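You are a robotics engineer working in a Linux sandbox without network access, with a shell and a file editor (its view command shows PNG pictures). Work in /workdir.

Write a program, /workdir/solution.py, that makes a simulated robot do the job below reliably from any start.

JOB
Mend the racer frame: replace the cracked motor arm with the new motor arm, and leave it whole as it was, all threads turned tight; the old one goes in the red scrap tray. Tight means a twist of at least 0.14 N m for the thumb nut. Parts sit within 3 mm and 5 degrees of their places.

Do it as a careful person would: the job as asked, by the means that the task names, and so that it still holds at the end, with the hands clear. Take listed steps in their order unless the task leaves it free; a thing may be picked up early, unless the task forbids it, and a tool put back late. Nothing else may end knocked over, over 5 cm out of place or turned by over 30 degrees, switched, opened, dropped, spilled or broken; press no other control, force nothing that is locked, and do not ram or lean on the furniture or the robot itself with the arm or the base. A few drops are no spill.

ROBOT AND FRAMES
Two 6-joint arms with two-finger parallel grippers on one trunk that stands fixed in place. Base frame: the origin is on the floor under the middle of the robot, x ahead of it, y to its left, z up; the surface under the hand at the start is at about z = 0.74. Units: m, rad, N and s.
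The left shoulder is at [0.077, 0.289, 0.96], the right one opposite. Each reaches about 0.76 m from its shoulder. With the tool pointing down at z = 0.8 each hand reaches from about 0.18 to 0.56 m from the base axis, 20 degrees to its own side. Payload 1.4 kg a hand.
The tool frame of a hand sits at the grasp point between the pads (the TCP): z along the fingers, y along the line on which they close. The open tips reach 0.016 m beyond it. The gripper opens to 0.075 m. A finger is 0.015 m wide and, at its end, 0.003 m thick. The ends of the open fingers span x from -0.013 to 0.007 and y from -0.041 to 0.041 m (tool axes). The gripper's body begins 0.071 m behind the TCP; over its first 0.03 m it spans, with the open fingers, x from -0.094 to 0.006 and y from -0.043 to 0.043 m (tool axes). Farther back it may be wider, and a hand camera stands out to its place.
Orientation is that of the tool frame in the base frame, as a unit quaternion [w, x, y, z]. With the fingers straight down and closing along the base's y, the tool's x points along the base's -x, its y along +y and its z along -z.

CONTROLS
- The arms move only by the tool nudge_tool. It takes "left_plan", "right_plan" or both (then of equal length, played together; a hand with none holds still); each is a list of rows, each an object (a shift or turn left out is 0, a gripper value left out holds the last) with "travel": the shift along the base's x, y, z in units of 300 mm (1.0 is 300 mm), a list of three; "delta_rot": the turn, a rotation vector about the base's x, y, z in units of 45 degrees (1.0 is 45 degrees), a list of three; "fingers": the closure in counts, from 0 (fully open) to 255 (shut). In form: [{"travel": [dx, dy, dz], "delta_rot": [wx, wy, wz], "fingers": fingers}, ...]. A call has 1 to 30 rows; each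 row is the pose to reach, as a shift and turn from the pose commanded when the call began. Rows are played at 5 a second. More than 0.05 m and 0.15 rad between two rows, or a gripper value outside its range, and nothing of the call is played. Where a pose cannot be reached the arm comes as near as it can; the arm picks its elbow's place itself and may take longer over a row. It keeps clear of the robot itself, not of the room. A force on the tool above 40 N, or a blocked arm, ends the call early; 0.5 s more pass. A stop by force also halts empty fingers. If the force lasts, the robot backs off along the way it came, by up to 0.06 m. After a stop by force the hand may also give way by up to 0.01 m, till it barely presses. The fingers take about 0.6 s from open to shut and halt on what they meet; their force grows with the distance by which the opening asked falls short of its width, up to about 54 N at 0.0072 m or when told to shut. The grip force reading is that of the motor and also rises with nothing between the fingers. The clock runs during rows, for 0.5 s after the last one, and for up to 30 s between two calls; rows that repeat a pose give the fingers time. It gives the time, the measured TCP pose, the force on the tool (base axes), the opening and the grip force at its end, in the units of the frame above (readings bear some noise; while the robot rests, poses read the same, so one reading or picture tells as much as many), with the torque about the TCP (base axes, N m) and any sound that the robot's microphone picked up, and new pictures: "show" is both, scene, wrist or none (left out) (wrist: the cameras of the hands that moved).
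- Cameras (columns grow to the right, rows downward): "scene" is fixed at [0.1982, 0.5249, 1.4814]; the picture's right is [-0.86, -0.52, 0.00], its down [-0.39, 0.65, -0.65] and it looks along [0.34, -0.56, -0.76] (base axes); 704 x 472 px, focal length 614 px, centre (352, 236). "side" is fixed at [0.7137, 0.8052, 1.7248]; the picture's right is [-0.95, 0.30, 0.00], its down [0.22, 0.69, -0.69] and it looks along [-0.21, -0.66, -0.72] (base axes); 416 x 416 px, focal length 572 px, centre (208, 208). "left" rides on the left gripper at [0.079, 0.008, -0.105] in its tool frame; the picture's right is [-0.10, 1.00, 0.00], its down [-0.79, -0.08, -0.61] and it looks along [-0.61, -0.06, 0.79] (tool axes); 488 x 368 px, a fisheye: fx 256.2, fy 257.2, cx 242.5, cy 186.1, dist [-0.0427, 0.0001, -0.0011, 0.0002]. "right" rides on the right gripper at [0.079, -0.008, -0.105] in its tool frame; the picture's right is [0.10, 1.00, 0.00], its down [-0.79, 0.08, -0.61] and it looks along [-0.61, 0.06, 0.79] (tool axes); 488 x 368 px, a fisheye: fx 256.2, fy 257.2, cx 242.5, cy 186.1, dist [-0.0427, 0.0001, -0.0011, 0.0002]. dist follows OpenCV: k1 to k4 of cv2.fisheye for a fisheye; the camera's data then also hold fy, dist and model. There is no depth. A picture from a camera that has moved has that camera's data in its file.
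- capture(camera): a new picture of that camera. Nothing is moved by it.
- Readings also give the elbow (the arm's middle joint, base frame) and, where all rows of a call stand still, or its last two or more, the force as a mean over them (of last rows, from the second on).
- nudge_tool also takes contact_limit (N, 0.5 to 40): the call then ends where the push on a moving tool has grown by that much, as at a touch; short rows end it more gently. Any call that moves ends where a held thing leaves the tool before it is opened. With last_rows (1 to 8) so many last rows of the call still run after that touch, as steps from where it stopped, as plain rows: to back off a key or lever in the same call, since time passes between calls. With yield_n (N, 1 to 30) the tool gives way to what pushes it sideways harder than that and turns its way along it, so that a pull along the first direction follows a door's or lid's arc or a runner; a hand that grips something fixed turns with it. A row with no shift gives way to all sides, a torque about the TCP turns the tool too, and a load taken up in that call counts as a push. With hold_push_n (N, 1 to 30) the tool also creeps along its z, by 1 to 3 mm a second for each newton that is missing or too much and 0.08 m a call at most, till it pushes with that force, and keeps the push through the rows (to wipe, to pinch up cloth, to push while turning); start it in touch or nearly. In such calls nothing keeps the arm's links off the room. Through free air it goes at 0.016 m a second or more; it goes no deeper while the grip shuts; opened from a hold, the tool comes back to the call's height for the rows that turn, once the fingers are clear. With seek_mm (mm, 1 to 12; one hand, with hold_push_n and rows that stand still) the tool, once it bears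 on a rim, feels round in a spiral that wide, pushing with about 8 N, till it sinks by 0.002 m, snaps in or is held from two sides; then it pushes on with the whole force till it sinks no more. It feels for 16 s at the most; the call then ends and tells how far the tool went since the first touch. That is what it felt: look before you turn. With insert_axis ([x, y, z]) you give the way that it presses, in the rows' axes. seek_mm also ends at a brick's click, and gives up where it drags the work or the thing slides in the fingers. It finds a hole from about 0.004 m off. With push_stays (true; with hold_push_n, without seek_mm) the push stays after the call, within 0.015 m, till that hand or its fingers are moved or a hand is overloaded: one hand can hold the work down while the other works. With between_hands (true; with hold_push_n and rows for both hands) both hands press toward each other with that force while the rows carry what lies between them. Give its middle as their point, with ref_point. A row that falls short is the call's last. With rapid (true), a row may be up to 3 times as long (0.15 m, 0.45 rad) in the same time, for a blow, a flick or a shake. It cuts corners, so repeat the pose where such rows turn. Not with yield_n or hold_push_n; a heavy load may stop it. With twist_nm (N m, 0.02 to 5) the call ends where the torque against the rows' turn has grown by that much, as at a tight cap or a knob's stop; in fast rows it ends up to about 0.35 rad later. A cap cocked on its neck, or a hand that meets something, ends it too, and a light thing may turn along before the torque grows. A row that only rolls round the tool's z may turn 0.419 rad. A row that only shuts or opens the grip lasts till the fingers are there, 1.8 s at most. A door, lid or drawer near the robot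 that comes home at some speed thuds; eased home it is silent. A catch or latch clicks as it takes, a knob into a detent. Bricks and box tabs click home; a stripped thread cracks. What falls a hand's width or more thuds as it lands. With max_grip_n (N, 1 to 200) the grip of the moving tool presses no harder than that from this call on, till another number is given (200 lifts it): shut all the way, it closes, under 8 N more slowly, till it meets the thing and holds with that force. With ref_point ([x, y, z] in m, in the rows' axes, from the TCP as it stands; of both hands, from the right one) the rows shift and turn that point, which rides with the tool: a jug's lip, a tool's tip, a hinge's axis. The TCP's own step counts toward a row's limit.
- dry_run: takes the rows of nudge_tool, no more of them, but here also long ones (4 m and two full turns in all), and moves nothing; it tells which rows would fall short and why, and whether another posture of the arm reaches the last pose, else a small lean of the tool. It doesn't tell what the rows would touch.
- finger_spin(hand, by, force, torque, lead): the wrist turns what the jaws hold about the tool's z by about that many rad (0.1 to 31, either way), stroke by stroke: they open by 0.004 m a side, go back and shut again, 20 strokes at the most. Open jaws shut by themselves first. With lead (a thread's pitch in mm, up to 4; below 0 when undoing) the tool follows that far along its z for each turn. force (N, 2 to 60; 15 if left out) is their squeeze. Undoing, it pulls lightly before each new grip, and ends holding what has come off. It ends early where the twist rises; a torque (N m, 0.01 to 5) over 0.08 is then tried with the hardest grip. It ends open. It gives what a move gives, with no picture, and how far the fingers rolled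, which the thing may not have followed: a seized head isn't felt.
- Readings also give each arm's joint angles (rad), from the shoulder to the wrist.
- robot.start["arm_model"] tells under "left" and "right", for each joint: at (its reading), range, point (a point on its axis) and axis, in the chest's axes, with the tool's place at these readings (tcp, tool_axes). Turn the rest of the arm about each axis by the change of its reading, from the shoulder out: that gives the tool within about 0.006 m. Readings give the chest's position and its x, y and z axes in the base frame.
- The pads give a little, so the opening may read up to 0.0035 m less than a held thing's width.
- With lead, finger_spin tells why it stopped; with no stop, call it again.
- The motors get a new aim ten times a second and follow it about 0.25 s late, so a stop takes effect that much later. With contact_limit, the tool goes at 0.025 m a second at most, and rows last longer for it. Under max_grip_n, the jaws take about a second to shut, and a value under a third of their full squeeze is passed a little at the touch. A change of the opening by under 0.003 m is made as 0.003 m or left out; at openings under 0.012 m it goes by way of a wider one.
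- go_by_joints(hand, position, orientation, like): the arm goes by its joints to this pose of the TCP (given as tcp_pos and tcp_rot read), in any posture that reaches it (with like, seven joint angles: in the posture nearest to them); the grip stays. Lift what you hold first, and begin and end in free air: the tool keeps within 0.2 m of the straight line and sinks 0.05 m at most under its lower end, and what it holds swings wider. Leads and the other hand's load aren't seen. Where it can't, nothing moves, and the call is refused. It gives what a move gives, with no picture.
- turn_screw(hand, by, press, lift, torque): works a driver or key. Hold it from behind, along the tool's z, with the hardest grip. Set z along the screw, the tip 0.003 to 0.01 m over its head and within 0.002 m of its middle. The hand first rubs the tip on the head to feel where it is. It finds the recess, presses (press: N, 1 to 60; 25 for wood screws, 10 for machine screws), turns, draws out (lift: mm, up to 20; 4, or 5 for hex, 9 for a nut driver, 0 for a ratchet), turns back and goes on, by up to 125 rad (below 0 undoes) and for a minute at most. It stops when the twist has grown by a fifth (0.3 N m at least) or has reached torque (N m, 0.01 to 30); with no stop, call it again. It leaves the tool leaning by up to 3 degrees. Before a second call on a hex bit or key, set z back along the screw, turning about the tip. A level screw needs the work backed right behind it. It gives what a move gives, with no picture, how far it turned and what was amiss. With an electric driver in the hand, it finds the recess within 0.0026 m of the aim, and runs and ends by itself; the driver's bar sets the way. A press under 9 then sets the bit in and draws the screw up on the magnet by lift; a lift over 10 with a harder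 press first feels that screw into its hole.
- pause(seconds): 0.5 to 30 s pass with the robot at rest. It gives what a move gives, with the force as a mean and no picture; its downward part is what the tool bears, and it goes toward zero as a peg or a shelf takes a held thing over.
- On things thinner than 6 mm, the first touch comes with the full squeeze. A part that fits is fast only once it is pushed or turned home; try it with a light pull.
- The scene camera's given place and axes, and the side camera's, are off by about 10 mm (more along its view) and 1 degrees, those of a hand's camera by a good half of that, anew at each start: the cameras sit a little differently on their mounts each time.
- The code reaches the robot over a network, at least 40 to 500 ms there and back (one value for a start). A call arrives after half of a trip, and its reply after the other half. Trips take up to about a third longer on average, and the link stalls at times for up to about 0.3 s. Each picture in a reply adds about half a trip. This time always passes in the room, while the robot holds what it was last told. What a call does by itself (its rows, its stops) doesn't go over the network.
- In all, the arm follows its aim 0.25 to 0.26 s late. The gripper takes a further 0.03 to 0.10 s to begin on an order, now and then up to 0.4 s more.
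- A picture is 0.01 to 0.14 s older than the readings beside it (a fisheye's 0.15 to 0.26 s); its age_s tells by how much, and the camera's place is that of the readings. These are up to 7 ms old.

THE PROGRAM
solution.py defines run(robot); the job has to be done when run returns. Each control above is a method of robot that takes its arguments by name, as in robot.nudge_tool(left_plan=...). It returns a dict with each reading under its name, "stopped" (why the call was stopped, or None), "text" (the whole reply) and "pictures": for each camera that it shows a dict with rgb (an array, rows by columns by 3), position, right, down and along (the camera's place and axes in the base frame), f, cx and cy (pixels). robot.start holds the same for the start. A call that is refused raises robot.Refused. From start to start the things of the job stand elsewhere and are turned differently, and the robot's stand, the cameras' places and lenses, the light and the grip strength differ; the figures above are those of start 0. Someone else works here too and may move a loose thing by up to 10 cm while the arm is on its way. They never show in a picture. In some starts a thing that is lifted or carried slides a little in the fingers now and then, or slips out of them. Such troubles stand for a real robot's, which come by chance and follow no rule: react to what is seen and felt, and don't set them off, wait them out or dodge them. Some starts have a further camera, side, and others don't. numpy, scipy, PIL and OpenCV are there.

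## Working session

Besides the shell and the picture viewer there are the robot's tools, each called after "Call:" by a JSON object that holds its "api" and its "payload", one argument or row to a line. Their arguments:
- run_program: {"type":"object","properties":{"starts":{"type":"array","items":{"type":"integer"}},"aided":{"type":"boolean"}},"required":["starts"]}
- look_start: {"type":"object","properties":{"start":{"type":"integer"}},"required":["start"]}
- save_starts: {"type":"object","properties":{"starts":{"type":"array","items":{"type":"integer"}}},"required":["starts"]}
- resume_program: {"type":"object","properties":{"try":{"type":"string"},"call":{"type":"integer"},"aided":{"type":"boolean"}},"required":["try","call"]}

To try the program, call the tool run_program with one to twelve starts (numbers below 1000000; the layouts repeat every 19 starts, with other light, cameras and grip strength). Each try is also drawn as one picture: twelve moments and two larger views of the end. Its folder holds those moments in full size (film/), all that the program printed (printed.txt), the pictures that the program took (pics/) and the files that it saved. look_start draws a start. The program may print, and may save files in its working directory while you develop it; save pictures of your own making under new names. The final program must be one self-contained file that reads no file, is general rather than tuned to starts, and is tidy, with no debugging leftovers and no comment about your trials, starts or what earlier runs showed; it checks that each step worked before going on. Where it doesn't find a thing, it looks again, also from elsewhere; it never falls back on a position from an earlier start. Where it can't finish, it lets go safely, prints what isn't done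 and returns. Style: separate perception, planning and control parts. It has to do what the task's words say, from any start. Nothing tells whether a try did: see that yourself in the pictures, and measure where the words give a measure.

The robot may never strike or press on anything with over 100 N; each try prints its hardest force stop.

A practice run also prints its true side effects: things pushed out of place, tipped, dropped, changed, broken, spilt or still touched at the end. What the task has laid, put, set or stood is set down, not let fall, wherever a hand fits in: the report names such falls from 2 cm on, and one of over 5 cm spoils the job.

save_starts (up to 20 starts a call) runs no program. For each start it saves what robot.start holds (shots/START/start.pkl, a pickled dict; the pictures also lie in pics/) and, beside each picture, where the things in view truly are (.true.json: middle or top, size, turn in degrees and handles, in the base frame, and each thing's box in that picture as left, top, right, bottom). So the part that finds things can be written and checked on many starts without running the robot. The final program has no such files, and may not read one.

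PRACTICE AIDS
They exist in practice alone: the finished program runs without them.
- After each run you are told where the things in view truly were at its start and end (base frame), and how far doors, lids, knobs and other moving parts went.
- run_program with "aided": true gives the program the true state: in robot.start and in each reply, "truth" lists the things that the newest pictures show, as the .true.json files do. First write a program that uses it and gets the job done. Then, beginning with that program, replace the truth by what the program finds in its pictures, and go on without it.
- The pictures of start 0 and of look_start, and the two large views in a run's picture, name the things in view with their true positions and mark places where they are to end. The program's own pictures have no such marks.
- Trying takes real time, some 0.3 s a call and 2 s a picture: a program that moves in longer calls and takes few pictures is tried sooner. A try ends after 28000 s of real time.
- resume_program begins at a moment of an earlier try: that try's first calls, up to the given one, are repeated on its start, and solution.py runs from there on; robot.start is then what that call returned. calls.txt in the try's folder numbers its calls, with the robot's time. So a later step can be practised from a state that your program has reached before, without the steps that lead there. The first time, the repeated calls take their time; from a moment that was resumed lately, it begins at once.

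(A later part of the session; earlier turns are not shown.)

```bash
cd /workdir/dev; cat skills.py job.py
```

```text
GRIP_FORCE = 40
HOME = 2.8 * MM
REST_PLACES = {"left": (0.26, 0.37), "right": (0.26, -0.37)}
REST_HEIGHT = TABLE_HEIGHT + 0.16
LOOKOUTS = [np.array([x, y, TABLE_HEIGHT]) for x in (0.5, 0.3) for y in (0.15, 0.33, -0.03, 0.51, -0.21)]
CLOSE_VIEW, WIDE_VIEW = 0.2, 0.28


class Handler:
    """Finds parts, picks them up, and sets them down or fits them, under the eye of the hand's camera."""

    def __init__(self, robot):
        self.robot, self.bench = robot, Bench(robot.start)
        self.planner = Planner(self.bench)
        self.hands = {side: Hand(robot, self.bench, side) for side in self.bench.arms}
        self.empty_grabs = []

    def refresh(self):
        for name in self.bench.fixed_cameras:
            self.bench.views[name] = View(self.robot.capture(camera=name)["pictures"][name])

    def rest(self, hand):
        if not hand.resting:
            hand.travel(pose((*REST_PLACES[hand.side], REST_HEIGHT)) @ grip_pose(LEANS[0]))
            hand.resting = True

    def engage(self, side):
        """The hand of this side, with the other one out of its way."""
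        for hand in self.hands.values():
            if hand.side != side:
                self.rest(hand)
        return self.hands[side]

    def holder(self):
        return next((hand for hand in self.hands.values() if hand.hold), None)

    def look_at(self, spot, distance, target=None, swing=0, lean=0):
        """Point a hand's camera at a spot. Gives the hand, and whether the target shows where it is expected."""
        hand = self.holder() or self.engage("left" if spot[1] > -0.03 else "right")
        tool = self.planner.viewpoint(hand.arm, spot, distance, swing, lean)
        if tool is None:
            hand.wait()
        else:
            hand.travel(tool, None if hand.hold else FULL_OPENING)
        return hand, self.bench.observe(hand.side, target)

    def map_room(self, part):
        """Tell the planner where the table is bare, or bears nothing but this part."""
        self.refresh()
        self.bench.follow_box()
        self.planner.room = self.bench.room(self.bench.views, part)

    def hunt(self, part, spot, distance, reach):
        """Look at a spot from three sides. Gives the likeliest poses of a part around it, each with its fit."""
        glimpses = [self.bench.glimpse(self.look_at(spot, distance, None, swing, lean)[0].side, part)
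                    for swing, lean in ((-55, 15), (55, 15), (0, -10))]
        return self.bench.hunt(part, glimpses, spot, reach)

    def finds(self, part, lookouts):
        """Poses that a part may have, with their fit: each seen from a lookout, and again from close by."""
        core, visited = np.array(part.kind.fall.core) * MM, []
        for lookout in lookouts:
            for rough, frame in self.hunt(part, lookout, WIDE_VIEW, 0.11):
                spot = carry(frame, core)
                if rough < 0.4 * part.kind.fall.sure or any(np.linalg.norm(spot - other) < 0.015 for other in visited):
                    continue
                visited.append(spot)
                for score, close in self.hunt(part, spot, CLOSE_VIEW, 0.025)[:1]:
                    doubts = sum(np.linalg.norm(spot - grab) < 0.015 for grab in self.empty_grabs)
                    doubts += np.linalg.norm(carry(close, core) - spot) > 6 * MM
                    doubts += np.linalg.norm(spot - lookouts[0]) > 0.17
                    yield score * 0.7 ** doubts, close

    def seek_fallen(self, part, lookouts):
        """Search for a part that may lie anywhere, and in any way. Gives whether it was found."""
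        best, frame = 0.5 * part.kind.fall.sure, None
        for score, found in self.finds(part, lookouts):
            if score > best:
                best, frame = score, found
            if best > part.kind.fall.sure:
                break
        if frame is not None:
            hand, _ = self.look_at(carry(frame, np.array(part.kind.grip.spot) * MM), CLOSE_VIEW, lean=10)
            self.bench.adopt(hand.side, part, frame)
        return part.placed

    def seek_tray(self, tray, lookouts):
        """Search for the tray with all cameras, and make sure of it from above. Gives whether it was found."""
        for lookout in lookouts:
            hand, _ = self.look_at(lookout, WIDE_VIEW)
            self.refresh()
            if self.bench.find_roughly(tray, [hand.side, *self.bench.fixed_cameras], 0.25) > 0.25:
                if self.look_at(tray.spot(), WIDE_VIEW, tray, lean=10)[1]:
                    return True
                tray.lose()
        return False

    def seek(self, part):
        """Find a part: where it was last, and then from one lookout after another."""
        last = part.spot()
        if part.parent is self.bench.body and not part.askew and self.look_at(last, CLOSE_VIEW, part, lean=10)[1]:
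            return
        last[2] = TABLE_HEIGHT + 0.01
        lookouts = sorted([last, *LOOKOUTS], key=lambda spot: np.linalg.norm(spot - last))
        part.lose()
        if not (self.seek_tray if part is self.bench.tray else self.seek_fallen)(part, lookouts):
            raise Setback(f"the {part.kind.name} is nowhere to be seen")

    def check(self, hand, target):
        """Measure a thing in the hand's newest picture or a second one; if it has left its place, find it and start over."""
        if self.bench.observe(hand.side, target):
            return
        hand.wait()
        if self.bench.observe(hand.side, target):
            return
        if target is self.bench.body:
            self.bench.register(hand.side)
            raise Setback("the racer was not where it was expected")
        self.seek(target)
        raise Setback(f"the {target.kind.name} was not where it was expected")

    def align(self, hand, target, goal, gaps, sideways, vertical, tries=12):
        """Correct the tool toward goal() until gaps() are within tolerance, or it bears on something."""
        for _ in range(tries):
            across, up = gaps()
            if up > -vertical and (hand.pressing or (across < sideways and up < vertical)):
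                return
            hand.steer(goal())
            self.check(hand, target)

    def close_in(self, hand, part, grip, tool):
        """Bring the open fingers down around a part, to the tool pose that tool() gives."""
        def gaps(height):
            return offsets(hand.arm.world, raised(tool(), height), [(x, 0, 0.016) for x in (-0.02, 0.02)])

        clear = (grip.height + 10) * MM
        hand.travel(tool(), grip.opening)
        self.check(hand, part)
        hand.glide(raised(tool(), clear))
        self.check(hand, part)
        self.align(hand, part, lambda: raised(tool(), clear), partial(gaps, clear), 2.5 * MM, 6 * MM)
        hand.glide(tool(), 0.005)
        self.check(hand, part)
        self.align(hand, part, tool, partial(gaps, 0), (1.5 if part.parent else 3.5) * MM, 1.3 * MM)
        across, up = gaps(0)
        if across > (3.5 if part.parent else 6) * MM or abs(up) > (4 if hand.pressing else 2.5) * MM:
            self.planner.failed_tools.append(tool())
            raise Setback(f"the fingers did not get around the {part.kind.name}")

    def take_hold(self, hand, hold):
        """Note that the shut fingers hold a part: centred between them and square to their pads."""
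        part, forced = hold.part, [1, 3, 5]
        if abs(hand.arm.opening - hold.grip.width * MM) > (5 if hold.rolling else 3) * MM:
            self.empty_grabs.append(carry(part.world, np.array(part.kind.fall.core) * MM))
            raise Setback(f"the fingers did not shut on the {part.kind.name}")
        part.attach(hand.arm)
        part.loosen(spread((0.7, 20, 0.5), (10, 1, 20)), hold.frame)
        slip = twist_between(np.eye(4), grip_pose(hold.lean) @ part.state @ hold.frame, np.zeros(3))
        slope = self.bench.belief.rows(part, adjoint(inverse(hold.frame)))
        self.bench.belief.impose(slope[forced], -slip[forced], (0.3 * MM, 0.7 * DEG, 0.5 * DEG))
        hand.hold = hold

    def draw_out(self, hand, rise):
        """Raise the held part off the racer in small steps. If the racer comes along, set it back and give False."""
        bench = self.bench
        start, bottom = inverse(bench.body.world) @ hand.arm.world, bench.height_on_racer(hand.hold.part)
        for _ in range(16):
            risen = hand.arm.world[2, 3] - (bench.body.world @ start)[2, 3]
            hand.steer(raised(bench.body.world @ start, max(risen, 0) + 4 * MM))
            bench.body.loosen(flat_spread(0.4, 0.4))
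            height, lift = bench.parting(hand.side)
            if lift > 2 * MM:
                break
            if lift < 1 * MM:
                bench.observe(hand.side)
            if height > bottom + rise:
                return True
        hand.glide(raised(bench.body.world @ start, -1 * MM), 0.002)
        bench.body.loosen(flat_spread(0.7, 0.7))
        return False

    def pick(self, hold):
        hand, part = self.engage(hold.arm.side), hold.part
        self.close_in(hand, part, hold.grip, lambda: part.world @ hold.tool)
        seat = part.state if part.parent is self.bench.body else None
        hand.shut(GRIP_FORCE)
        self.take_hold(hand, hold)
        self.bench.observe(hand.side)
        if seat is not None and not self.draw_out(hand, (part.kind.depth + 1) * MM):
            self.let_go(hand, seat, self.bench.body)
            raise Setback(f"the {part.kind.name} clings to the racer")
        hand.glide(raised(hand.arm.world, 15 * MM), 0.005)
        self.bench.observe(hand.side)
        return hand

    def move_aside(self, part, acceptable=lambda frame: True):
        """Set a part down on a bare spot of the table, rolled toward upright if it has toppled."""
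        self.map_room(part)
        hold = self.planner.any_hold(part)
        if not hold:
            raise Setback(f"the {part.kind.name} cannot be reached")
        self.park(self.pick(hold), acceptable)

    def stand_up(self, part):
        """See to it that a part's place is known, and that it stands level."""
        for _ in range(6):
            if not part.placed or part.askew:
                self.seek(part)
            if not part.askew:
                return
            self.move_aside(part)
        raise Setback(f"the {part.kind.name} does not stand up")

    def fetch(self, part, goals=(), leans=LEANS, sides=("left", "right")):
        """Get a part into a hand so that it can be put at one of the goals, if need be by way of a better place."""
        if self.holder() and self.holder().hold.rolling:
            self.park(self.holder())
        if self.holder():
            return self.holder()
        arms = [self.bench.arms[side] for side in sides]
        for _ in range(3):
            self.stand_up(part)
            self.map_room(part)
            hold = self.planner.hold(part, arms, part.world, goals, leans)
            if hold:
                return self.pick(hold)
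            self.move_aside(part, lambda frame: self.planner.hold(part, arms, frame, goals, leans))
        raise Setback(f"the {part.kind.name} cannot be taken the right way")

    def let_go(self, hand, frame, parent=None):
        """Open the fingers and rise. The part is then expected at a pose in the room or in its parent, unless it may roll."""
        part, grip, rolling = hand.hold.part, hand.hold.grip, hand.hold.rolling
        hand.open(grip.opening)
        part.put(frame, flat_spread(3, 3) if parent is None else flat_spread(0.7, 0.7), parent)
        if rolling:
            part.lose()
        hand.glide(raised(hand.arm.world, (grip.height + 16) * MM), 0.006)
        self.check(hand, None if rolling else part)

    def set_down(self, hand, place, target=None):
        """Set the held part down on a level surface, at the pose that place() gives."""
        part = hand.hold.part
        hand.travel(hand.bringing(place()))
        self.check(hand, target)
        for height in (12 * MM, -7 * MM, -15 * MM):
            hand.glide(hand.bringing(raised(place(), height)), 0.01 if height > 0 else 0.004)
            self.check(hand, target)
            if height < 0 and offsets(part.world, raised(place(), height), part.holes())[1] > 3.5 * MM:
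                break
        surface, foot = place()[2, 3], part.along(hand.hold.grip.spot[:1])
        if offsets(part.world, place(), foot)[1] > 9 * MM:
            raise Setback(f"the {part.kind.name} does not come down")
        if hand.hold.rolling:
            return self.let_go(hand, part.world)
        part.bear_on(self.bench.table, surface - TABLE_HEIGHT, foot[0], 1 * MM)
        self.let_go(hand, levelled(part.world, surface))

    def park(self, hand, acceptable=lambda frame: True):
        """Set the held part down on a bare spot of the table."""
        self.map_room(hand.hold.part)
        frame = self.planner.parking(hand.hold, acceptable)
        if frame is None:
            raise Setback(f"there is no room to set the {hand.hold.part.kind.name} down")
        self.set_down(hand, lambda: frame)

    def put_aside(self, part):
        """See to it that a part stands on the bare table."""
        if self.holder():
            self.park(self.holder())
        self.stand_up(part)
        if part.world[2, 3] > TABLE_HEIGHT + 2 * MM:
            self.move_aside(part)

    def offer(self, hand, seat):
        """Line the held part up over a seat on the racer, and lower it as far as it goes. Gives what is left of the way."""
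        part, body = hand.hold.part, self.bench.body
        poised = (part.kind.depth + 3) * MM

        def tool(height):
            return hand.bringing(raised(body.world @ seat, height))

        def gaps(height):
            return offsets(part.world, raised(body.world @ seat, height), part.holes())

        if gaps(0)[0] > 10 * MM:
            hand.travel(tool(0))
            self.check(hand, body)
        for height, step in ((poised + 8 * MM, 0.008), (poised, 0.003)):
            hand.glide(tool(height), step)
            self.check(hand, body)
        self.align(hand, body, partial(tool, poised), partial(gaps, poised), 0.65 * MM, 2.2 * MM)
        stalls, lowest = 0, gaps(0)[1]
        while stalls < (1 if lowest < HOME else 4) and lowest > -0.5 * MM:
            hand.steer(tool(lowest - 3 * MM))
            self.check(hand, body)
            up = gaps(0)[1]
            stalls, lowest = 0 if up < lowest - 0.6 * MM else stalls + 1, min(up, lowest)
        return gaps(0)


RUNNING_GRIP, HARDEST_GRIP = 22, 200
TIGHT_TWIST, LEAST_TWIST = 0.3, 0.21
ATTEMPTS = 7
TURNING_OPENING = (NUT.grip.width + 12) * MM


def spaced(start, end, step=0.135):
    return np.linspace(start, end, max(1, math.ceil(abs(end - start) / step)) + 1)


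class NutDriver:
    """Works one thumb nut with the left hand's fingers, stroke by stroke about its stud."""

    def __init__(self, handler, nut, seat):
        self.handler, self.bench, self.nut, self.seat = handler, handler.bench, nut, seat
        self.hand, self.turns, self.sweep = handler.hands["left"], 0.0, None

    def prepare(self):
        self.handler.engage(self.hand.side)
        if not self.hand.hold:
            self.sweep = self.handler.planner.sweep(self.hand.arm, self.bench.body.world @ self.seat)

    @property
    def turns_per_stroke(self):
        return (self.sweep.high - self.sweep.low) / (2 * math.pi)

    @property
    def height(self):
        """How far the nut is seen to stand above its seat."""
        return self.nut.state[2, 3] - self.seat[2, 3]

    @property
    def heading(self):
        return yaw_of(self.hand.arm.world @ inverse(grip_pose(self.sweep.lean)))

    @property
    def on_stud(self):
        return self.bench.seated(self.nut, self.seat, THREAD_TURNS * THREAD_PITCH + 3 * MM)

    def tool(self, heading, rise=0.0):
        return flat_pose(*carry(self.nut.world, np.array(NUT.grip.spot) * MM + (0, 0, rise)), heading) @ grip_pose(self.sweep.lean)

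    def arc(self, start, end, opening, rise=0.0):
        return self.hand.rows_along([self.tool(heading, rise) for heading in spaced(start, end)[1:]], opening)

    def stroke(self, start, end, force, show="none"):
        """Shut the fingers and turn the nut from one heading to another."""
        self.hand.play([(self.hand.aim_joints, 0.0)] * 5 + self.arc(start, end, 0.0, -0.5 * MM), show, max_grip_n=force)
        if abs(self.hand.arm.opening - NUT.grip.width * MM) > 3 * MM:
            raise Setback("the fingers did not shut on the thumb nut")
        turns = (end - start) / (2 * math.pi)
        self.turns += turns
        height = np.clip(self.height + turns * THREAD_PITCH, 0, THREAD_TURNS * THREAD_PITCH)
        self.nut.state = raised(self.nut.state, height - self.height)
        self.nut.loosen(spread((0.05, 0.05, 0.3), 0))
        self.bench.body.loosen(flat_spread(0.5, 0.5))

    def swing_back(self, end):
        """Open the fingers and turn them back for the next stroke."""
        self.hand.play([(self.hand.aim_joints, TURNING_OPENING)] * 2 + self.arc(self.heading, end, TURNING_OPENING))
        self.handler.check(self.hand, self.nut)
        self.handler.align(self.hand, self.nut, partial(self.tool, end),
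                           lambda: offsets(self.hand.arm.world, self.tool(end), [(0, 0, 0.016)]), 2 * MM, 2.2 * MM, 4)

    def comes_off(self, heading):
        """Try whether the gripped nut lifts off its stud. If it does, the hand holds it."""
        height, free = self.height, False
        try:
            self.handler.take_hold(self.hand, Hold.upright(self.hand.arm, self.nut, heading - yaw_of(self.nut.world), self.sweep.lean))
            self.bench.observe(self.hand.side)
            free = self.handler.draw_out(self.hand, 3.5 * MM)
        finally:
            if not free:
                self.leave_on_stud(height)
        return free

    def leave_on_stud(self, height):
        self.hand.hold = None
        self.nut.put(raised(self.seat, height), spread(0.2, 0), self.bench.body)

    def unscrew(self):
        """Turn the nut off its stud; the hand holds it afterwards."""
        self.prepare()
        low = self.sweep.low
        self.handler.close_in(self.hand, self.nut, NUT.grip, partial(self.tool, low))
        for _ in range(math.ceil(2 * THREAD_TURNS / self.turns_per_stroke)):
            if abs(self.height / THREAD_PITCH - self.turns) > 1.3:
                self.turns = self.height / THREAD_PITCH
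            safe = THREAD_TURNS - self.turns_per_stroke / 2 - self.turns
            share = safe / math.ceil(safe / self.turns_per_stroke) if safe > 0.02 else self.turns_per_stroke
            high = low + share * 2 * math.pi
            self.stroke(low, high, HARDEST_GRIP if self.turns < 1 else GRIP_FORCE, "none" if safe > 0.02 else "wrist")
            if safe <= 0.02 and self.comes_off(high):
                return
            self.swing_back(low)
        raise Setback("the thumb nut does not come off")

    def catch_thread(self, reach):
        """Rub the held nut over its stud and turn it. It has taken the thread if it stays in line against a sideways push."""
        hand, body = self.hand, self.bench.body
        seats = [self.seat @ flat_pose(0, 0, THREAD_TURNS * THREAD_PITCH, heading - hand.hold.heading - yaw_of(body.world))
                 for heading in spaced(self.sweep.high - 5 * DEG, self.sweep.low)]
        self.handler.offer(hand, seats[0])

        def tool(seat, along, aside, up):
            return hand.bringing(body.world @ seat @ flat_pose(0, 0, up, hand.hold.heading)
                                 @ flat_pose(along, aside, 0, -hand.hold.heading))

        rub = [tool(seats[0], share * reach, 0, -3 * MM) for share in (0, 0.5, 1, 1, 0.5, 0, -0.5, -1, -1, -0.5)]
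        push = [tool(seats[-1], 0, 4 * MM, 0)] * 2
        hand.play(hand.rows_along(rub + [tool(seat, 0, 0, -3 * MM) for seat in seats] + push))
        body.loosen(flat_spread(0.5, 0.5))
        self.handler.check(hand, body)
        _, aside, up = (inverse(body.world @ seats[-1] @ flat_pose(0, 0, 0, hand.hold.heading)) @ self.nut.world)[:3, 3]
        return abs(aside) < 1.2 * MM and up < 2 * MM

    def start_on_thread(self):
        """Fetch the nut, and leave it on the top of its thread with the fingers ready for a stroke."""
        hand = self.handler.fetch(self.nut, leans=[self.sweep.lean], sides=[self.hand.side])
        for reach in np.array([3, 4, 5, 6]) * MM:
            across, up = offsets(self.nut.world, self.bench.body.world @ self.seat, self.nut.holes())
            touching = across < 5 * MM and up < THREAD_TURNS * THREAD_PITCH + 3 * MM
            if (touching and not self.handler.draw_out(hand, 3.5 * MM)) or self.catch_thread(reach):
                self.turns = THREAD_TURNS - self.turns_per_stroke
                self.leave_on_stud(self.turns * THREAD_PITCH)
                hand.open(TURNING_OPENING)
                return self.swing_back(self.sweep.high)
        raise Setback("the thumb nut does not take to its thread")

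    def run_down(self):
        for _ in range(math.ceil(1.5 * THREAD_TURNS / self.turns_per_stroke)):
            if self.height < 0.3 * MM or (self.turns < self.turns_per_stroke and self.height < 1 * MM):
                return
            if self.height > (self.turns + 1.5) * THREAD_PITCH:
                break
            self.stroke(self.sweep.high, self.sweep.low, RUNNING_GRIP)
            self.swing_back(self.sweep.high)
        raise Setback("the thumb nut does not run down its thread")

    def tighten(self):
        """Turn in short steps until the wrist feels the nut tight, or the fingers slip at a twist that is enough."""
        hand, headings = self.hand, spaced(self.sweep.high, self.sweep.low, 12 * DEG)
        hard_steps = 0
        for _ in range(math.ceil(2.5 / self.turns_per_stroke)):
            hand.shut(HARDEST_GRIP)
            for start, end in zip(headings, headings[1:]):
                rows = self.arc(start, end, 0.0)
                hand.play(rows + rows[-1:], "none")
                twist = hand.reply[hand.side + "_torque"][2]
                hard_steps += twist > LEAST_TWIST
                if twist > TIGHT_TWIST or hard_steps > 4:
                    self.turns = 0.0
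                    hand.open(NUT.grip.opening)
                    return
            self.swing_back(self.sweep.high)
        raise Setback("the thumb nut does not get tight")

    def screw_on(self):
        self.prepare()
        if self.on_stud:
            self.handler.close_in(self.hand, self.nut, NUT.grip, partial(self.tool, self.sweep.high))
            self.turns = self.height / THREAD_PITCH
            if self.turns > THREAD_TURNS - 1.5:
                self.hand.shut(GRIP_FORCE)
                self.comes_off(self.sweep.high)
        if not self.on_stud:
            self.start_on_thread()
        self.run_down()
        self.tighten()
        self.hand.glide(raised(self.hand.arm.world, 0.025), 0.006)
        self.handler.check(self.hand, self.nut)


class Repair:
    """The job's steps. Each may be begun again after a setback, and takes up where things stand."""

    def __init__(self, robot):
        self.handler = Handler(robot)
        self.bench, self.cracked, self.seat = self.handler.bench, None, None
        self.drivers = [NutDriver(self.handler, nut, seat) for nut, seat in zip(self.bench.nuts, NUT_SEATS)]

    def steps(self):
        return [("finding the racer and its cracked arm", self.survey),
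                *(("taking a thumb nut off", partial(self.remove_nut, driver)) for driver in self.drivers),
                ("taking the clamp plate off", partial(self.handler.put_aside, self.bench.plate)),
                ("putting the cracked arm in the scrap tray", self.scrap_cracked),
                ("fitting the new arm", lambda: self.fit(self.bench.spare, self.seat)),
                ("putting the clamp plate back", lambda: self.fit(self.bench.plate, PLATE_SEAT)),
                *(("screwing a thumb nut on", driver.screw_on) for driver in self.drivers)]

    def survey(self):
        """Find the racer and its cracked arm, from further viewpoints if need be, and roughly the new arm and the tray."""
        bench, names = self.bench, [*self.bench.fixed_cameras, "left"]
        for lookout in LOOKOUTS:
            if any(bench.find_racer(name) for name in names):
                for name in names:
                    bench.register(name)
                self.cracked = bench.find_cracked()
            if self.cracked:
                break
            self.handler.look_at(lookout, WIDE_VIEW)
            self.handler.refresh()
        else:
            raise Setback("the racer and its cracked arm are nowhere to be seen")
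        self.seat = ARM_SEATS[bench.fitted.index(self.cracked)]
        bench.find_leaflet()
        for part in (bench.spare, bench.tray):
            part.state = bench.jig.world
            bench.find_roughly(part, bench.fixed_cameras, 0.35)

    def remove_nut(self, driver):
        if driver.on_stud:
            driver.unscrew()
        self.handler.put_aside(driver.nut)

    def scrap_cracked(self):
        handler, tray = self.handler, self.bench.tray
        for part in (tray, self.cracked):
            if not part.placed:
                handler.seek(part)
        if not self.cracked.parent and self.bench.in_tray(self.cracked) and not handler.planner.any_hold(self.cracked):
            return
        places = [flat_pose(0, 0, TRAY_FLOOR, yaw * DEG) @ flat_pose(-70 * MM, 0, 0) for yaw in (0, 180, 15, -15, 195, 165)]
        hand = handler.fetch(self.cracked, [tray.world @ place for place in places], sides=("right", "left"))
        rates = [min(0.1, handler.planner.rate(hand.hold, [tray.world @ place])) for place in places]
        if max(rates) < 0:
            handler.park(hand)
            raise Setback("the scrap tray is out of this hand's reach")
        handler.set_down(hand, lambda: tray.world @ places[np.argmax(rates)], tray)
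        if not self.bench.in_tray(self.cracked):
            raise Setback("the cracked motor arm does not lie in the scrap tray")

    def fit(self, part, seat):
        body = self.bench.body
        if self.bench.seated(part, seat, 1.5 * MM):
            return
        hand = self.handler.fetch(part, [body.world @ seat], FITTING_LEANS)
        for _ in range(5):
            across, up = self.handler.offer(hand, seat)
            if across < 2 * MM and up < HOME:
                return self.handler.let_go(hand, seat, body)
        self.handler.park(hand)
        raise Setback(f"the {part.kind.name} did not go home")

    def withdraw(self):
        """Set down whatever a hand still holds, and move both hands clear."""
        if self.handler.holder():
            self.handler.park(self.handler.holder())
        for hand in self.handler.hands.values():
            self.handler.rest(hand)


def attempt(robot, name, step):
    """Begin a step again and again until it has worked. Gives whether it has."""
    for _ in range(ATTEMPTS):
        try:
            step()
            return True
        except (Setback, robot.Refused) as trouble:
            print(f"Setback while {name}: {trouble}.")
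    return False


def run(robot):
    repair = Repair(robot)
    steps = repair.steps()
    while steps and attempt(robot, *steps[0]):
        steps.pop(0)
    left = [name for name, _ in steps]
    if not attempt(robot, "clearing the hands", repair.withdraw):
        left.append("clearing the hands")
    print("Not done: " + "; ".join(left) + "." if left else "The racer is mended.")
```

```bash
cd /workdir/dev; cat geo.py cam.py kin.py solids.py
```

```text
import copy
import itertools
import math
from dataclasses import dataclass, field
from functools import partial

import cv2
import numpy as np
from scipy.spatial import ConvexHull
from scipy.spatial.transform import Rotation

MM = 1e-3
DEG = math.pi / 180
TABLE_HEIGHT = 0.74


def turn(vector):
    """Rotation matrix of a rotation vector."""
    return cv2.Rodrigues(np.array(vector, float))[0]


def turn_of(matrix):
    """Rotation vector of a rotation matrix."""
    return Rotation.from_matrix(matrix).as_rotvec()


def pose(position=(0, 0, 0), rotation=None):
    out = np.eye(4)
    out[:3, 3] = position
    if rotation is not None:
        out[:3, :3] = rotation
    return out


def flat_pose(x, y, z, yaw=0.0):
    return pose((x, y, z), turn((0, 0, yaw)))


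def inverse(frame):
    return pose(-frame[:3, :3].T @ frame[:3, 3], frame[:3, :3].T)


def carry(frame, points):
    """Points given in a frame, expressed in that frame's parent."""
    return np.asarray(points, float) @ frame[:3, :3].T + frame[:3, 3]


def carry_all(frames, points):
    """Points carried by each of several frames, in the shape (points, frames, 3)."""
    frames = frames.astype(np.float32)
    return np.tensordot(np.float32(points), frames[:, :3, :3], (1, 2)) + frames[:, :3, 3]


def raised(frame, height):
    return pose((0, 0, height)) @ frame


def yaw_of(frame):
    return math.atan2(frame[1, 0], frame[0, 0])


def tilt_of(frame):
    return math.acos(np.clip(frame[2, 2], -1, 1))


def levelled(frame, height):
    return flat_pose(frame[0, 3], frame[1, 3], height, yaw_of(frame))


def wrap(angle):
    return (angle + math.pi) % (2 * math.pi) - math.pi


def unit(vectors):
    return vectors / (np.linalg.norm(vectors, axis=-1, keepdims=True) + 1e-12)


def ramp(values, zero, one):
    return np.clip((values - zero) / (one - zero), 0, 1)


def nudged(frame, twist, pivot):
    """A frame shifted by twist[:3] and turned by twist[3:] about a pivot, all in its parent's axes."""
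    rotation = turn(twist[3:])
    return pose(pivot + twist[:3] - rotation @ pivot, rotation) @ frame


def twist_between(old, new, pivot):
    """The twist for which nudged(old, twist, pivot) equals new."""
    change = new @ inverse(old)
    return np.r_[carry(change, pivot) - pivot, turn_of(change[:3, :3])]


def offsets(frame, goal, points):
    """How far some points of a frame lie from their goals: sideways at the worst, and upward on average."""
    gaps = carry(frame, points) - carry(goal, points)
    return np.linalg.norm(gaps[:, :2], axis=1).max(), gaps[:, 2].mean()


def adjoint(frame):
    """Matrix that expresses a twist about a frame's origin, in its axes, as one of its parent."""
    x, y, z = frame[:3, 3]
    out = np.zeros((6, 6))
    out[:3, :3] = out[3:, 3:] = frame[:3, :3]
    out[:3, 3:] = np.array([[0, -z, y], [z, 0, -x], [-y, x, 0]]) @ frame[:3, :3]
    return out


def spread(shift, angle):
    """Covariance of a twist from its standard deviations in millimetres and degrees."""
    return np.diag(np.r_[np.broadcast_to(shift, 3) * MM, np.broadcast_to(angle, 3) * DEG] ** 2)


def flat_spread(shift, angle):
    return spread((shift, shift, 0), (0, 0, angle))


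class View:
    """One picture with its lens and the camera pose that the robot reports for it."""

    def __init__(self, picture):
        self.rgb = np.asarray(picture["rgb"], np.float32)
        self.focal = np.array([picture["f"], picture.get("fy", picture["f"])], float)
        self.fisheye = picture.get("model") == "fisheye"
        self.centre = np.array([picture["cx"], picture["cy"]], float) - (0.0 if self.fisheye else 0.5)
        self.dist = np.asarray(picture["dist"], float) if self.fisheye else np.zeros(4)
        axes = np.column_stack([picture["right"], picture["down"], picture["along"]])
        self.reported = pose(picture["position"], Rotation.from_matrix(axes).as_matrix())

    def _bent(self, angle):
        square = angle * angle
        k = self.dist
        return angle * (1 + square * (k[0] + square * (k[1] + square * (k[2] + square * k[3]))))

    def project(self, points):
        """Pixels of points given in the camera's frame."""
        off_axis = np.hypot(points[..., 0], points[..., 1]) + 1e-12
        if self.fisheye:
            radius = self._bent(np.arctan2(off_axis, points[..., 2]))
        else:
            radius = off_axis / np.maximum(points[..., 2], 1e-6)
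        return points[..., :2] * (radius / off_axis)[..., None] * self.focal + self.centre

    def rays(self, pixels):
        """Unit directions of pixels in the camera's frame."""
        plane = (np.asarray(pixels, float) - self.centre) / self.focal
        radius = np.linalg.norm(plane, axis=-1) + 1e-12
        angle = radius.copy() if self.fisheye else np.arctan(radius)
        for _ in range(6 if self.fisheye else 0):
            angle = np.minimum(angle + radius - self._bent(angle), 1.6)
        return np.concatenate([plane * (np.sin(angle) / radius)[..., None], np.cos(angle)[..., None]], -1)

    def shows(self, pixels, margin=4):
        height, width = self.rgb.shape[:2]
        inside = (pixels >= margin).all(-1) & (pixels[..., 0] < width - margin) & (pixels[..., 1] < height - margin)
        if self.fisheye:
            inside &= np.linalg.norm((pixels - self.centre) / self.focal, axis=-1) < 0.96
        return inside

    def sample(self, pixels):
        """Colours at pixels of the shape (rows, columns, 2)."""
        return cv2.remap(self.rgb, pixels.astype(np.float32), None, cv2.INTER_LINEAR, borderMode=cv2.BORDER_REPLICATE)


MOVING_JOINTS = [0, 1, 3, 4, 5, 6]
ELBOW, LEAST_ELBOW_BEND = 2, 0.66


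class Chain:
    """Forward and inverse kinematics of one arm, as its motors read it."""

    def __init__(self, model, chest):
        self.zero = np.array(model["at"])[MOVING_JOINTS]
        self.limits = np.array(model["range"])[MOVING_JOINTS]
        self.limits[ELBOW, 0] = LEAST_ELBOW_BEND
        self.points = carry(chest, np.array(model["point"])[MOVING_JOINTS])
        self.axes = unit(np.array(model["axis"])[MOVING_JOINTS] @ chest[:3, :3].T)
        tool_axes = Rotation.from_matrix(np.array(model["tool_axes"]).T).as_matrix()
        self.tool = chest @ pose(model["tcp"], tool_axes)

    def shifted(self, errors):
        """The same arm with its joints lying off their readings by these errors."""
        other = copy.copy(self)
        other.zero = self.zero - errors
        return other

    def forward(self, joints):
        """The tool's pose, and its twist about the TCP for a unit turn of each joint."""
        rotations = map(turn, self.axes * (joints - self.zero)[:, None])
        frame, axes, points = np.eye(4), np.empty((6, 3)), np.empty((6, 3))
        for i, rotation in enumerate(rotations):
            axes[i], points[i] = frame[:3, :3] @ self.axes[i], carry(frame, self.points[i])
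            frame = frame @ pose(self.points[i] - rotation @ self.points[i], rotation)
        tool = frame @ self.tool
        return tool, np.hstack([np.cross(axes, tool[:3, 3] - points), axes]).T

    def tool_at(self, joints):
        return self.forward(joints)[0]

    def reconcile(self, joints, tool):
        """The joint angles that agree best with the joints' readings and the tool's, both of which are rounded."""
        modelled, jacobian = self.forward(joints)
        gain = jacobian.T @ np.linalg.inv(jacobian @ jacobian.T + spread(0.25, 0.08) / 0.001 ** 2)
        return joints + gain @ twist_between(modelled, tool, modelled[:3, 3])

    def margin(self, joints):
        return min((joints - self.limits[:, 0]).min(), (self.limits[:, 1] - joints).min())

    def within(self, joints):
        return np.clip(joints, self.limits[:, 0] + 0.01, self.limits[:, 1] - 0.01)

    def guess(self, goal):
        """Rough joint angles for a pose: the first and the last joint turned as its bearing and heading ask."""
        bearings = [math.atan2(*(frame[:2, 3] - self.points[0, :2])[::-1]) for frame in (self.tool, goal)]
        swing = wrap(bearings[1] - bearings[0])
        joints = self.zero.copy()
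        joints[0] += swing * np.sign(self.axes[0, 2])
        joints[5] = wrap(joints[5] + (yaw_of(goal) - yaw_of(self.tool) - swing) * np.sign(self.axes[5, 2]))
        return self.within(joints)

    def solve(self, goal, seed):
        """Joint angles for a tool pose, near a seed, and whether they reach it; if not, the position comes first."""
        joints = np.array(seed, float)
        weights = np.array([1, 1, 1, 0.05, 0.05, 0.05])
        low, high = self.limits.T + [[0.02], [-0.02]]
        for _ in range(40):
            tool, jacobian = self.forward(joints)
            error = twist_between(tool, goal, tool[:3, 3]) * weights
            jacobian = jacobian * weights[:, None]
            for _ in range(2):
                step = np.linalg.solve(jacobian.T @ jacobian + 1e-6 * np.eye(6), jacobian.T @ error)
                jacobian = jacobian * ~(((joints <= low) & (step < 0)) | ((joints >= high) & (step > 0)))
            joints = np.clip(joints + step / max(1.0, np.abs(step).max() / 0.3), low, high)
            if np.abs(step).max() < 1e-4:
                break
        return joints, bool(np.linalg.norm(error) < 1e-4)


# Typical look of each material: log brightness, log blue over red, log green over the other two.
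LOOKS = {"table": (4.85, 0.29, 0.0), "metal": (5.0, 0.0, 0.0), "dark": (3.9, 0.0, 0.0), "black": (3.2, 0.0, 0.0),
         "green": (4.5, -0.55, 0.8), "purple": (4.15, 0.65, -0.7), "red": (4.65, -1.2, -0.6), "shiny": (4.6, 0.0, 0.0)}
MATERIALS = list(LOOKS) + ["unknown"]
SHINY, UNKNOWN = MATERIALS.index("shiny"), MATERIALS.index("unknown")
LOOK_TABLE = np.array(list(LOOKS.values()))
LOOK_SPREAD = np.array([0.45, 0.12, 0.12])
EDGE_STEP = 2 * MM


def look_of(rgb):
    """Brightness and two hue measures, on log scales so that shade and colour cast become offsets."""
    red, green, blue = np.moveaxis(np.log(rgb + 8.0), -1, 0)
    return np.stack([np.log(rgb.mean(-1) + 8.0), blue - red, green - (red + blue) / 2], -1)


def circle(x, y, z, radius, count=None):
    """Points and tangents around a level circle."""
    count = count or max(12, round(2 * math.pi * radius / EDGE_STEP * 1.5))
    angles = np.arange(count) * 2 * math.pi / count
    spokes = np.column_stack([np.cos(angles), np.sin(angles), np.zeros(count)])
    return (x, y, z) + spokes * radius, np.cross((0, 0, 1), spokes)


class Solid:
    """A convex piece of a model, perhaps with upright holes, and sample points along its sharp edges."""

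    def __init__(self, corners, material, lines=(), holes=()):
        self.corners = corners = np.asarray(corners, float)
        self.planes = np.unique(ConvexHull(corners).equations.round(9), axis=0)
        self.middle = (corners.min(0) + corners.max(0)) / 2
        self.radius = np.linalg.norm(corners - self.middle, axis=1).max()
        self.material, self.holes = MATERIALS.index(material), np.array(holes).reshape(-1, 3) * MM
        edges = [(np.empty((0, 3)), np.empty((0, 3)))]
        for start, end in lines:
            count = max(1, round(np.linalg.norm(end - start) / EDGE_STEP))
            edges.append((start + ((np.arange(count) + 0.5) / count)[:, None] * (end - start),
                          np.tile(unit(end - start), (count, 1))))
        edges += [circle(x, y, z, radius) for x, y, radius in self.holes for z in (corners[:, 2].min(), corners[:, 2].max())]
        self.points, self.tangents = map(np.vstack, zip(*edges))

    def edges(self, eye):
        return self.points, self.tangents

    def holds(self, points, depth):
        """Whether one of some points lies so deep inside the solid."""
        near = points[np.linalg.norm(points - self.middle, axis=1) < self.radius]
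        return (near @ self.planes[:, :3].T + self.planes[:, 3] < -depth).all(1).any()

    def hits(self, eye, rays):
        """Which rays from the eye meet the solid, and how far they run before they do."""
        offset = self.middle - eye
        along = rays @ offset
        near = np.flatnonzero((offset @ offset - along ** 2 < self.radius ** 2) & (along > -self.radius))
        if not len(near):
            return near, near
        rays = rays[near]
        slope = rays @ self.planes[:, :3].T + 1e-12
        crossing = -(self.planes[:, :3] @ eye + self.planes[:, 3]) / slope
        enter = np.where(slope < 0, crossing, -np.inf).max(1)
        leave = np.where(slope > 0, crossing, np.inf).min(1)
        for x, y, radius in self.holes:
            spot = eye[:2] + enter[:, None] * rays[:, :2] - (x, y)
            room = np.maximum(radius ** 2 - (spot ** 2).sum(1), 0)
            speed, drift = (rays[:, :2] ** 2).sum(1) + 1e-12, (spot * rays[:, :2]).sum(1)
            enter = enter + (room > 0) * (np.sqrt(drift ** 2 + speed * room) - drift) / speed
        met = (enter < leave) & (enter > 0)
        return near[met], enter[met]


class Block(Solid):
    """An upright box, given by its spans in millimetres and a turn about z."""

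    def __init__(self, xs, ys, zs, material, yaw=0.0, holes=()):
        ring = [(xs[0], ys[0]), (xs[1], ys[0]), (xs[1], ys[1]), (xs[0], ys[1])]
        low, high = (np.array([(x, y, z) for x, y in ring]) * MM @ turn((0, 0, yaw)).T for z in zs)
        lines = [(rim[i - 1], rim[i]) for rim in (low, high) for i in range(4)] + list(zip(low, high))
        super().__init__(np.vstack([low, high]), material, () if material in ("unknown", "table") else lines, holes)


class Drum(Solid):
    """An upright cylinder, given in millimetres."""

    def __init__(self, x, y, radius, zs, material):
        self.axis, self.rim, self.zs = np.array([x, y]) * MM, radius * MM, np.array(zs) * MM
        super().__init__(np.vstack([circle(*self.axis, z, self.rim * 1.006, 20)[0] for z in self.zs]), material)
        if self.material != UNKNOWN:
            self.points, self.tangents = map(np.vstack, zip(*[circle(*self.axis, z, self.rim) for z in self.zs]))

    def edges(self, eye):
        offset = eye[:2] - self.axis
        count = round((self.zs[1] - self.zs[0]) / EDGE_STEP * 1.5)
        if self.material == UNKNOWN or not count or np.linalg.norm(offset) < 1.5 * self.rim:
            return self.points, self.tangents
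        half = math.acos(self.rim / np.linalg.norm(offset))
        heights = self.zs[0] + (np.arange(count) + 0.5) / count * (self.zs[1] - self.zs[0])
        sides = [(self.axis[0] + self.rim * math.cos(angle), self.axis[1] + self.rim * math.sin(angle), z)
                 for angle in math.atan2(offset[1], offset[0]) + np.array([-half, half]) for z in heights]
        return np.vstack([self.points, sides]), np.vstack([self.tangents, np.tile((0, 0, 1), (2 * count, 1))])


def first_hits(shapes, frames, rays):
    """Depth and material of what each camera ray meets first, for shapes at poses in the camera's frame."""
    depth, material = np.full(len(rays), np.inf), np.full(len(rays), UNKNOWN)
    for shape, frame in zip(shapes, frames):
        eye, local = inverse(frame)[:3, 3], rays @ frame[:3, :3]
        for solid in shape:
            which, reach = solid.hits(eye, local)
            nearer = reach < depth[which]
            depth[which[nearer]], material[which[nearer]] = reach[nearer], solid.material
    return depth, material


class Outline:
    """The edges that a picture should show of the first few shapes, each with the change of look expected across it."""

    def __init__(self, view, shapes, frames, count):
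        edges = [(*solid.edges(inverse(frames[number])[:3, 3]), number, solid.material)
                 for number in range(count) for solid in shapes[number]]
        self.view = view
        self.points, tangents = (np.vstack([edge[k] for edge in edges]) for k in (0, 1))
        self.owner, own = (np.concatenate([np.full(len(edge[0]), edge[k]) for edge in edges]) for k in (2, 3))
        seen = self.seen(frames)
        pixels = view.project(seen)
        keep = np.flatnonzero(view.shows(pixels, 7) & (seen[:, 2] > 0))
        ahead = seen[keep] + 1e-4 * np.einsum("eij,ej->ei", frames[self.owner[keep], :3, :3], tangents[keep])
        normals = unit(view.project(ahead) - pixels[keep])[:, ::-1] * (1, -1)
        probes = pixels[keep] + normals * np.array([0, -0.8, 0.8, -2.2, 2.2])[:, None, None]
        depth, material = (hit.reshape(5, -1) for hit in first_hits(shapes, frames, view.rays(probes.reshape(-1, 2))))
        plain = ((depth[0] > np.linalg.norm(seen[keep], axis=1) - 0.7 * MM) & (material[1] != material[2])
                 & (material[1] == material[3]) & (material[2] == material[4])
                 & (material[1:3] == own[keep]).any(0) & (material[1:3] != UNKNOWN).all(0))
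        self.points, self.owner, self.normals = self.points[keep[plain]], self.owner[keep[plain]], normals[plain]
        sides = material[1:3, plain]
        self.either_way = (sides == SHINY).any(0)
        change = LOOK_TABLE[sides[1]] - LOOK_TABLE[sides[0]]
        weights = change / LOOK_SPREAD ** 2
        self.weights = weights / (weights * change).sum(1, keepdims=True)

    def thin_out(self, most):
        step = max(1, math.ceil(len(self.points) / most))
        for name in ("points", "owner", "normals", "either_way", "weights"):
            setattr(self, name, getattr(self, name)[::step])

    def seen(self, frames):
        frames = frames[self.owner]
        return np.einsum("eij,ej->ei", frames[:, :3, :3], self.points) + frames[:, :3, 3]

    def _rise(self, change):
        """How much of the expected change of look is there, for changes of the shape (edges, trials, 3)."""
        return np.where(self.either_way[:, None], np.linalg.norm(change / LOOK_SPREAD, axis=-1),
                        np.einsum("etc,ec->et", change, self.weights))

    def support(self, pixels):
        """How well the picture shows each edge at trial pixels of the shape (edges, trials, 2), from 0 to 1."""
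        step = 1.8 * self.normals[:, None]
        change = look_of(self.view.sample(pixels + step)) - look_of(self.view.sample(pixels - step))
        return np.clip(self._rise(change) / 0.6, 0, 1) * self.view.shows(pixels)

    def match(self, frames, reach):
        """The picture's edge near each model edge, within a reach in pixels, and how clear it is."""
        pixels, rows = self.view.project(self.seen(frames)), np.arange(len(self.points))[:, None]
        steps = np.arange(-reach - 3.5, reach + 3.6, 0.5)
        line = pixels[:, None] + steps[:, None] * self.normals[:, None]
        aside = self.normals[:, None, ::-1] * (1, -1)
        colours = sum(self.view.sample(line + shift * aside) for shift in (-0.8, 0, 0.8)) / 3
        looks = look_of(colours)
        rise = self._rise(looks[:, 6:] - looks[:, :-6])[:, 4:-4]
        score = np.sqrt(np.clip(rise, 0, 1.5)) * np.exp(-0.5 * (steps[7:-7] / (1.3 * reach)) ** 2)
        best = score.argmax(1)[:, None]
        around = colours[rows, best + 7 + np.arange(-5, 6)]
        slope = np.einsum("etc,ec->et", np.diff(around, axis=1), unit(around[:, 8] - around[:, 2]))
        slope = np.maximum(slope - 0.35 * slope.max(1, keepdims=True), 0)
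        offset = steps[best[:, 0] + 7] + slope @ np.arange(-2.25, 2.3, 0.5) / (slope.sum(1) + 1e-9)
        return pixels + offset[:, None] * self.normals, ramp(rise[rows, best][:, 0], 0.15, 0.5)

    def gaps(self, frames, found):
        """Distance in pixels from each found edge to the model's, and its slope for a twist of the edge's owner."""
        seen = self.seen(frames)
        pixels = self.view.project(seen + np.vstack([np.zeros(3), np.eye(3) * 1e-6])[:, None])
        gaps = ((pixels - found) * self.normals).sum(-1)
        slope = np.einsum("ie,eij->ej", (gaps[1:] - gaps[0]) / 1e-6, frames[self.owner, :3, :3])
        return gaps[0], np.hstack([slope, np.cross(self.points, slope)])
```

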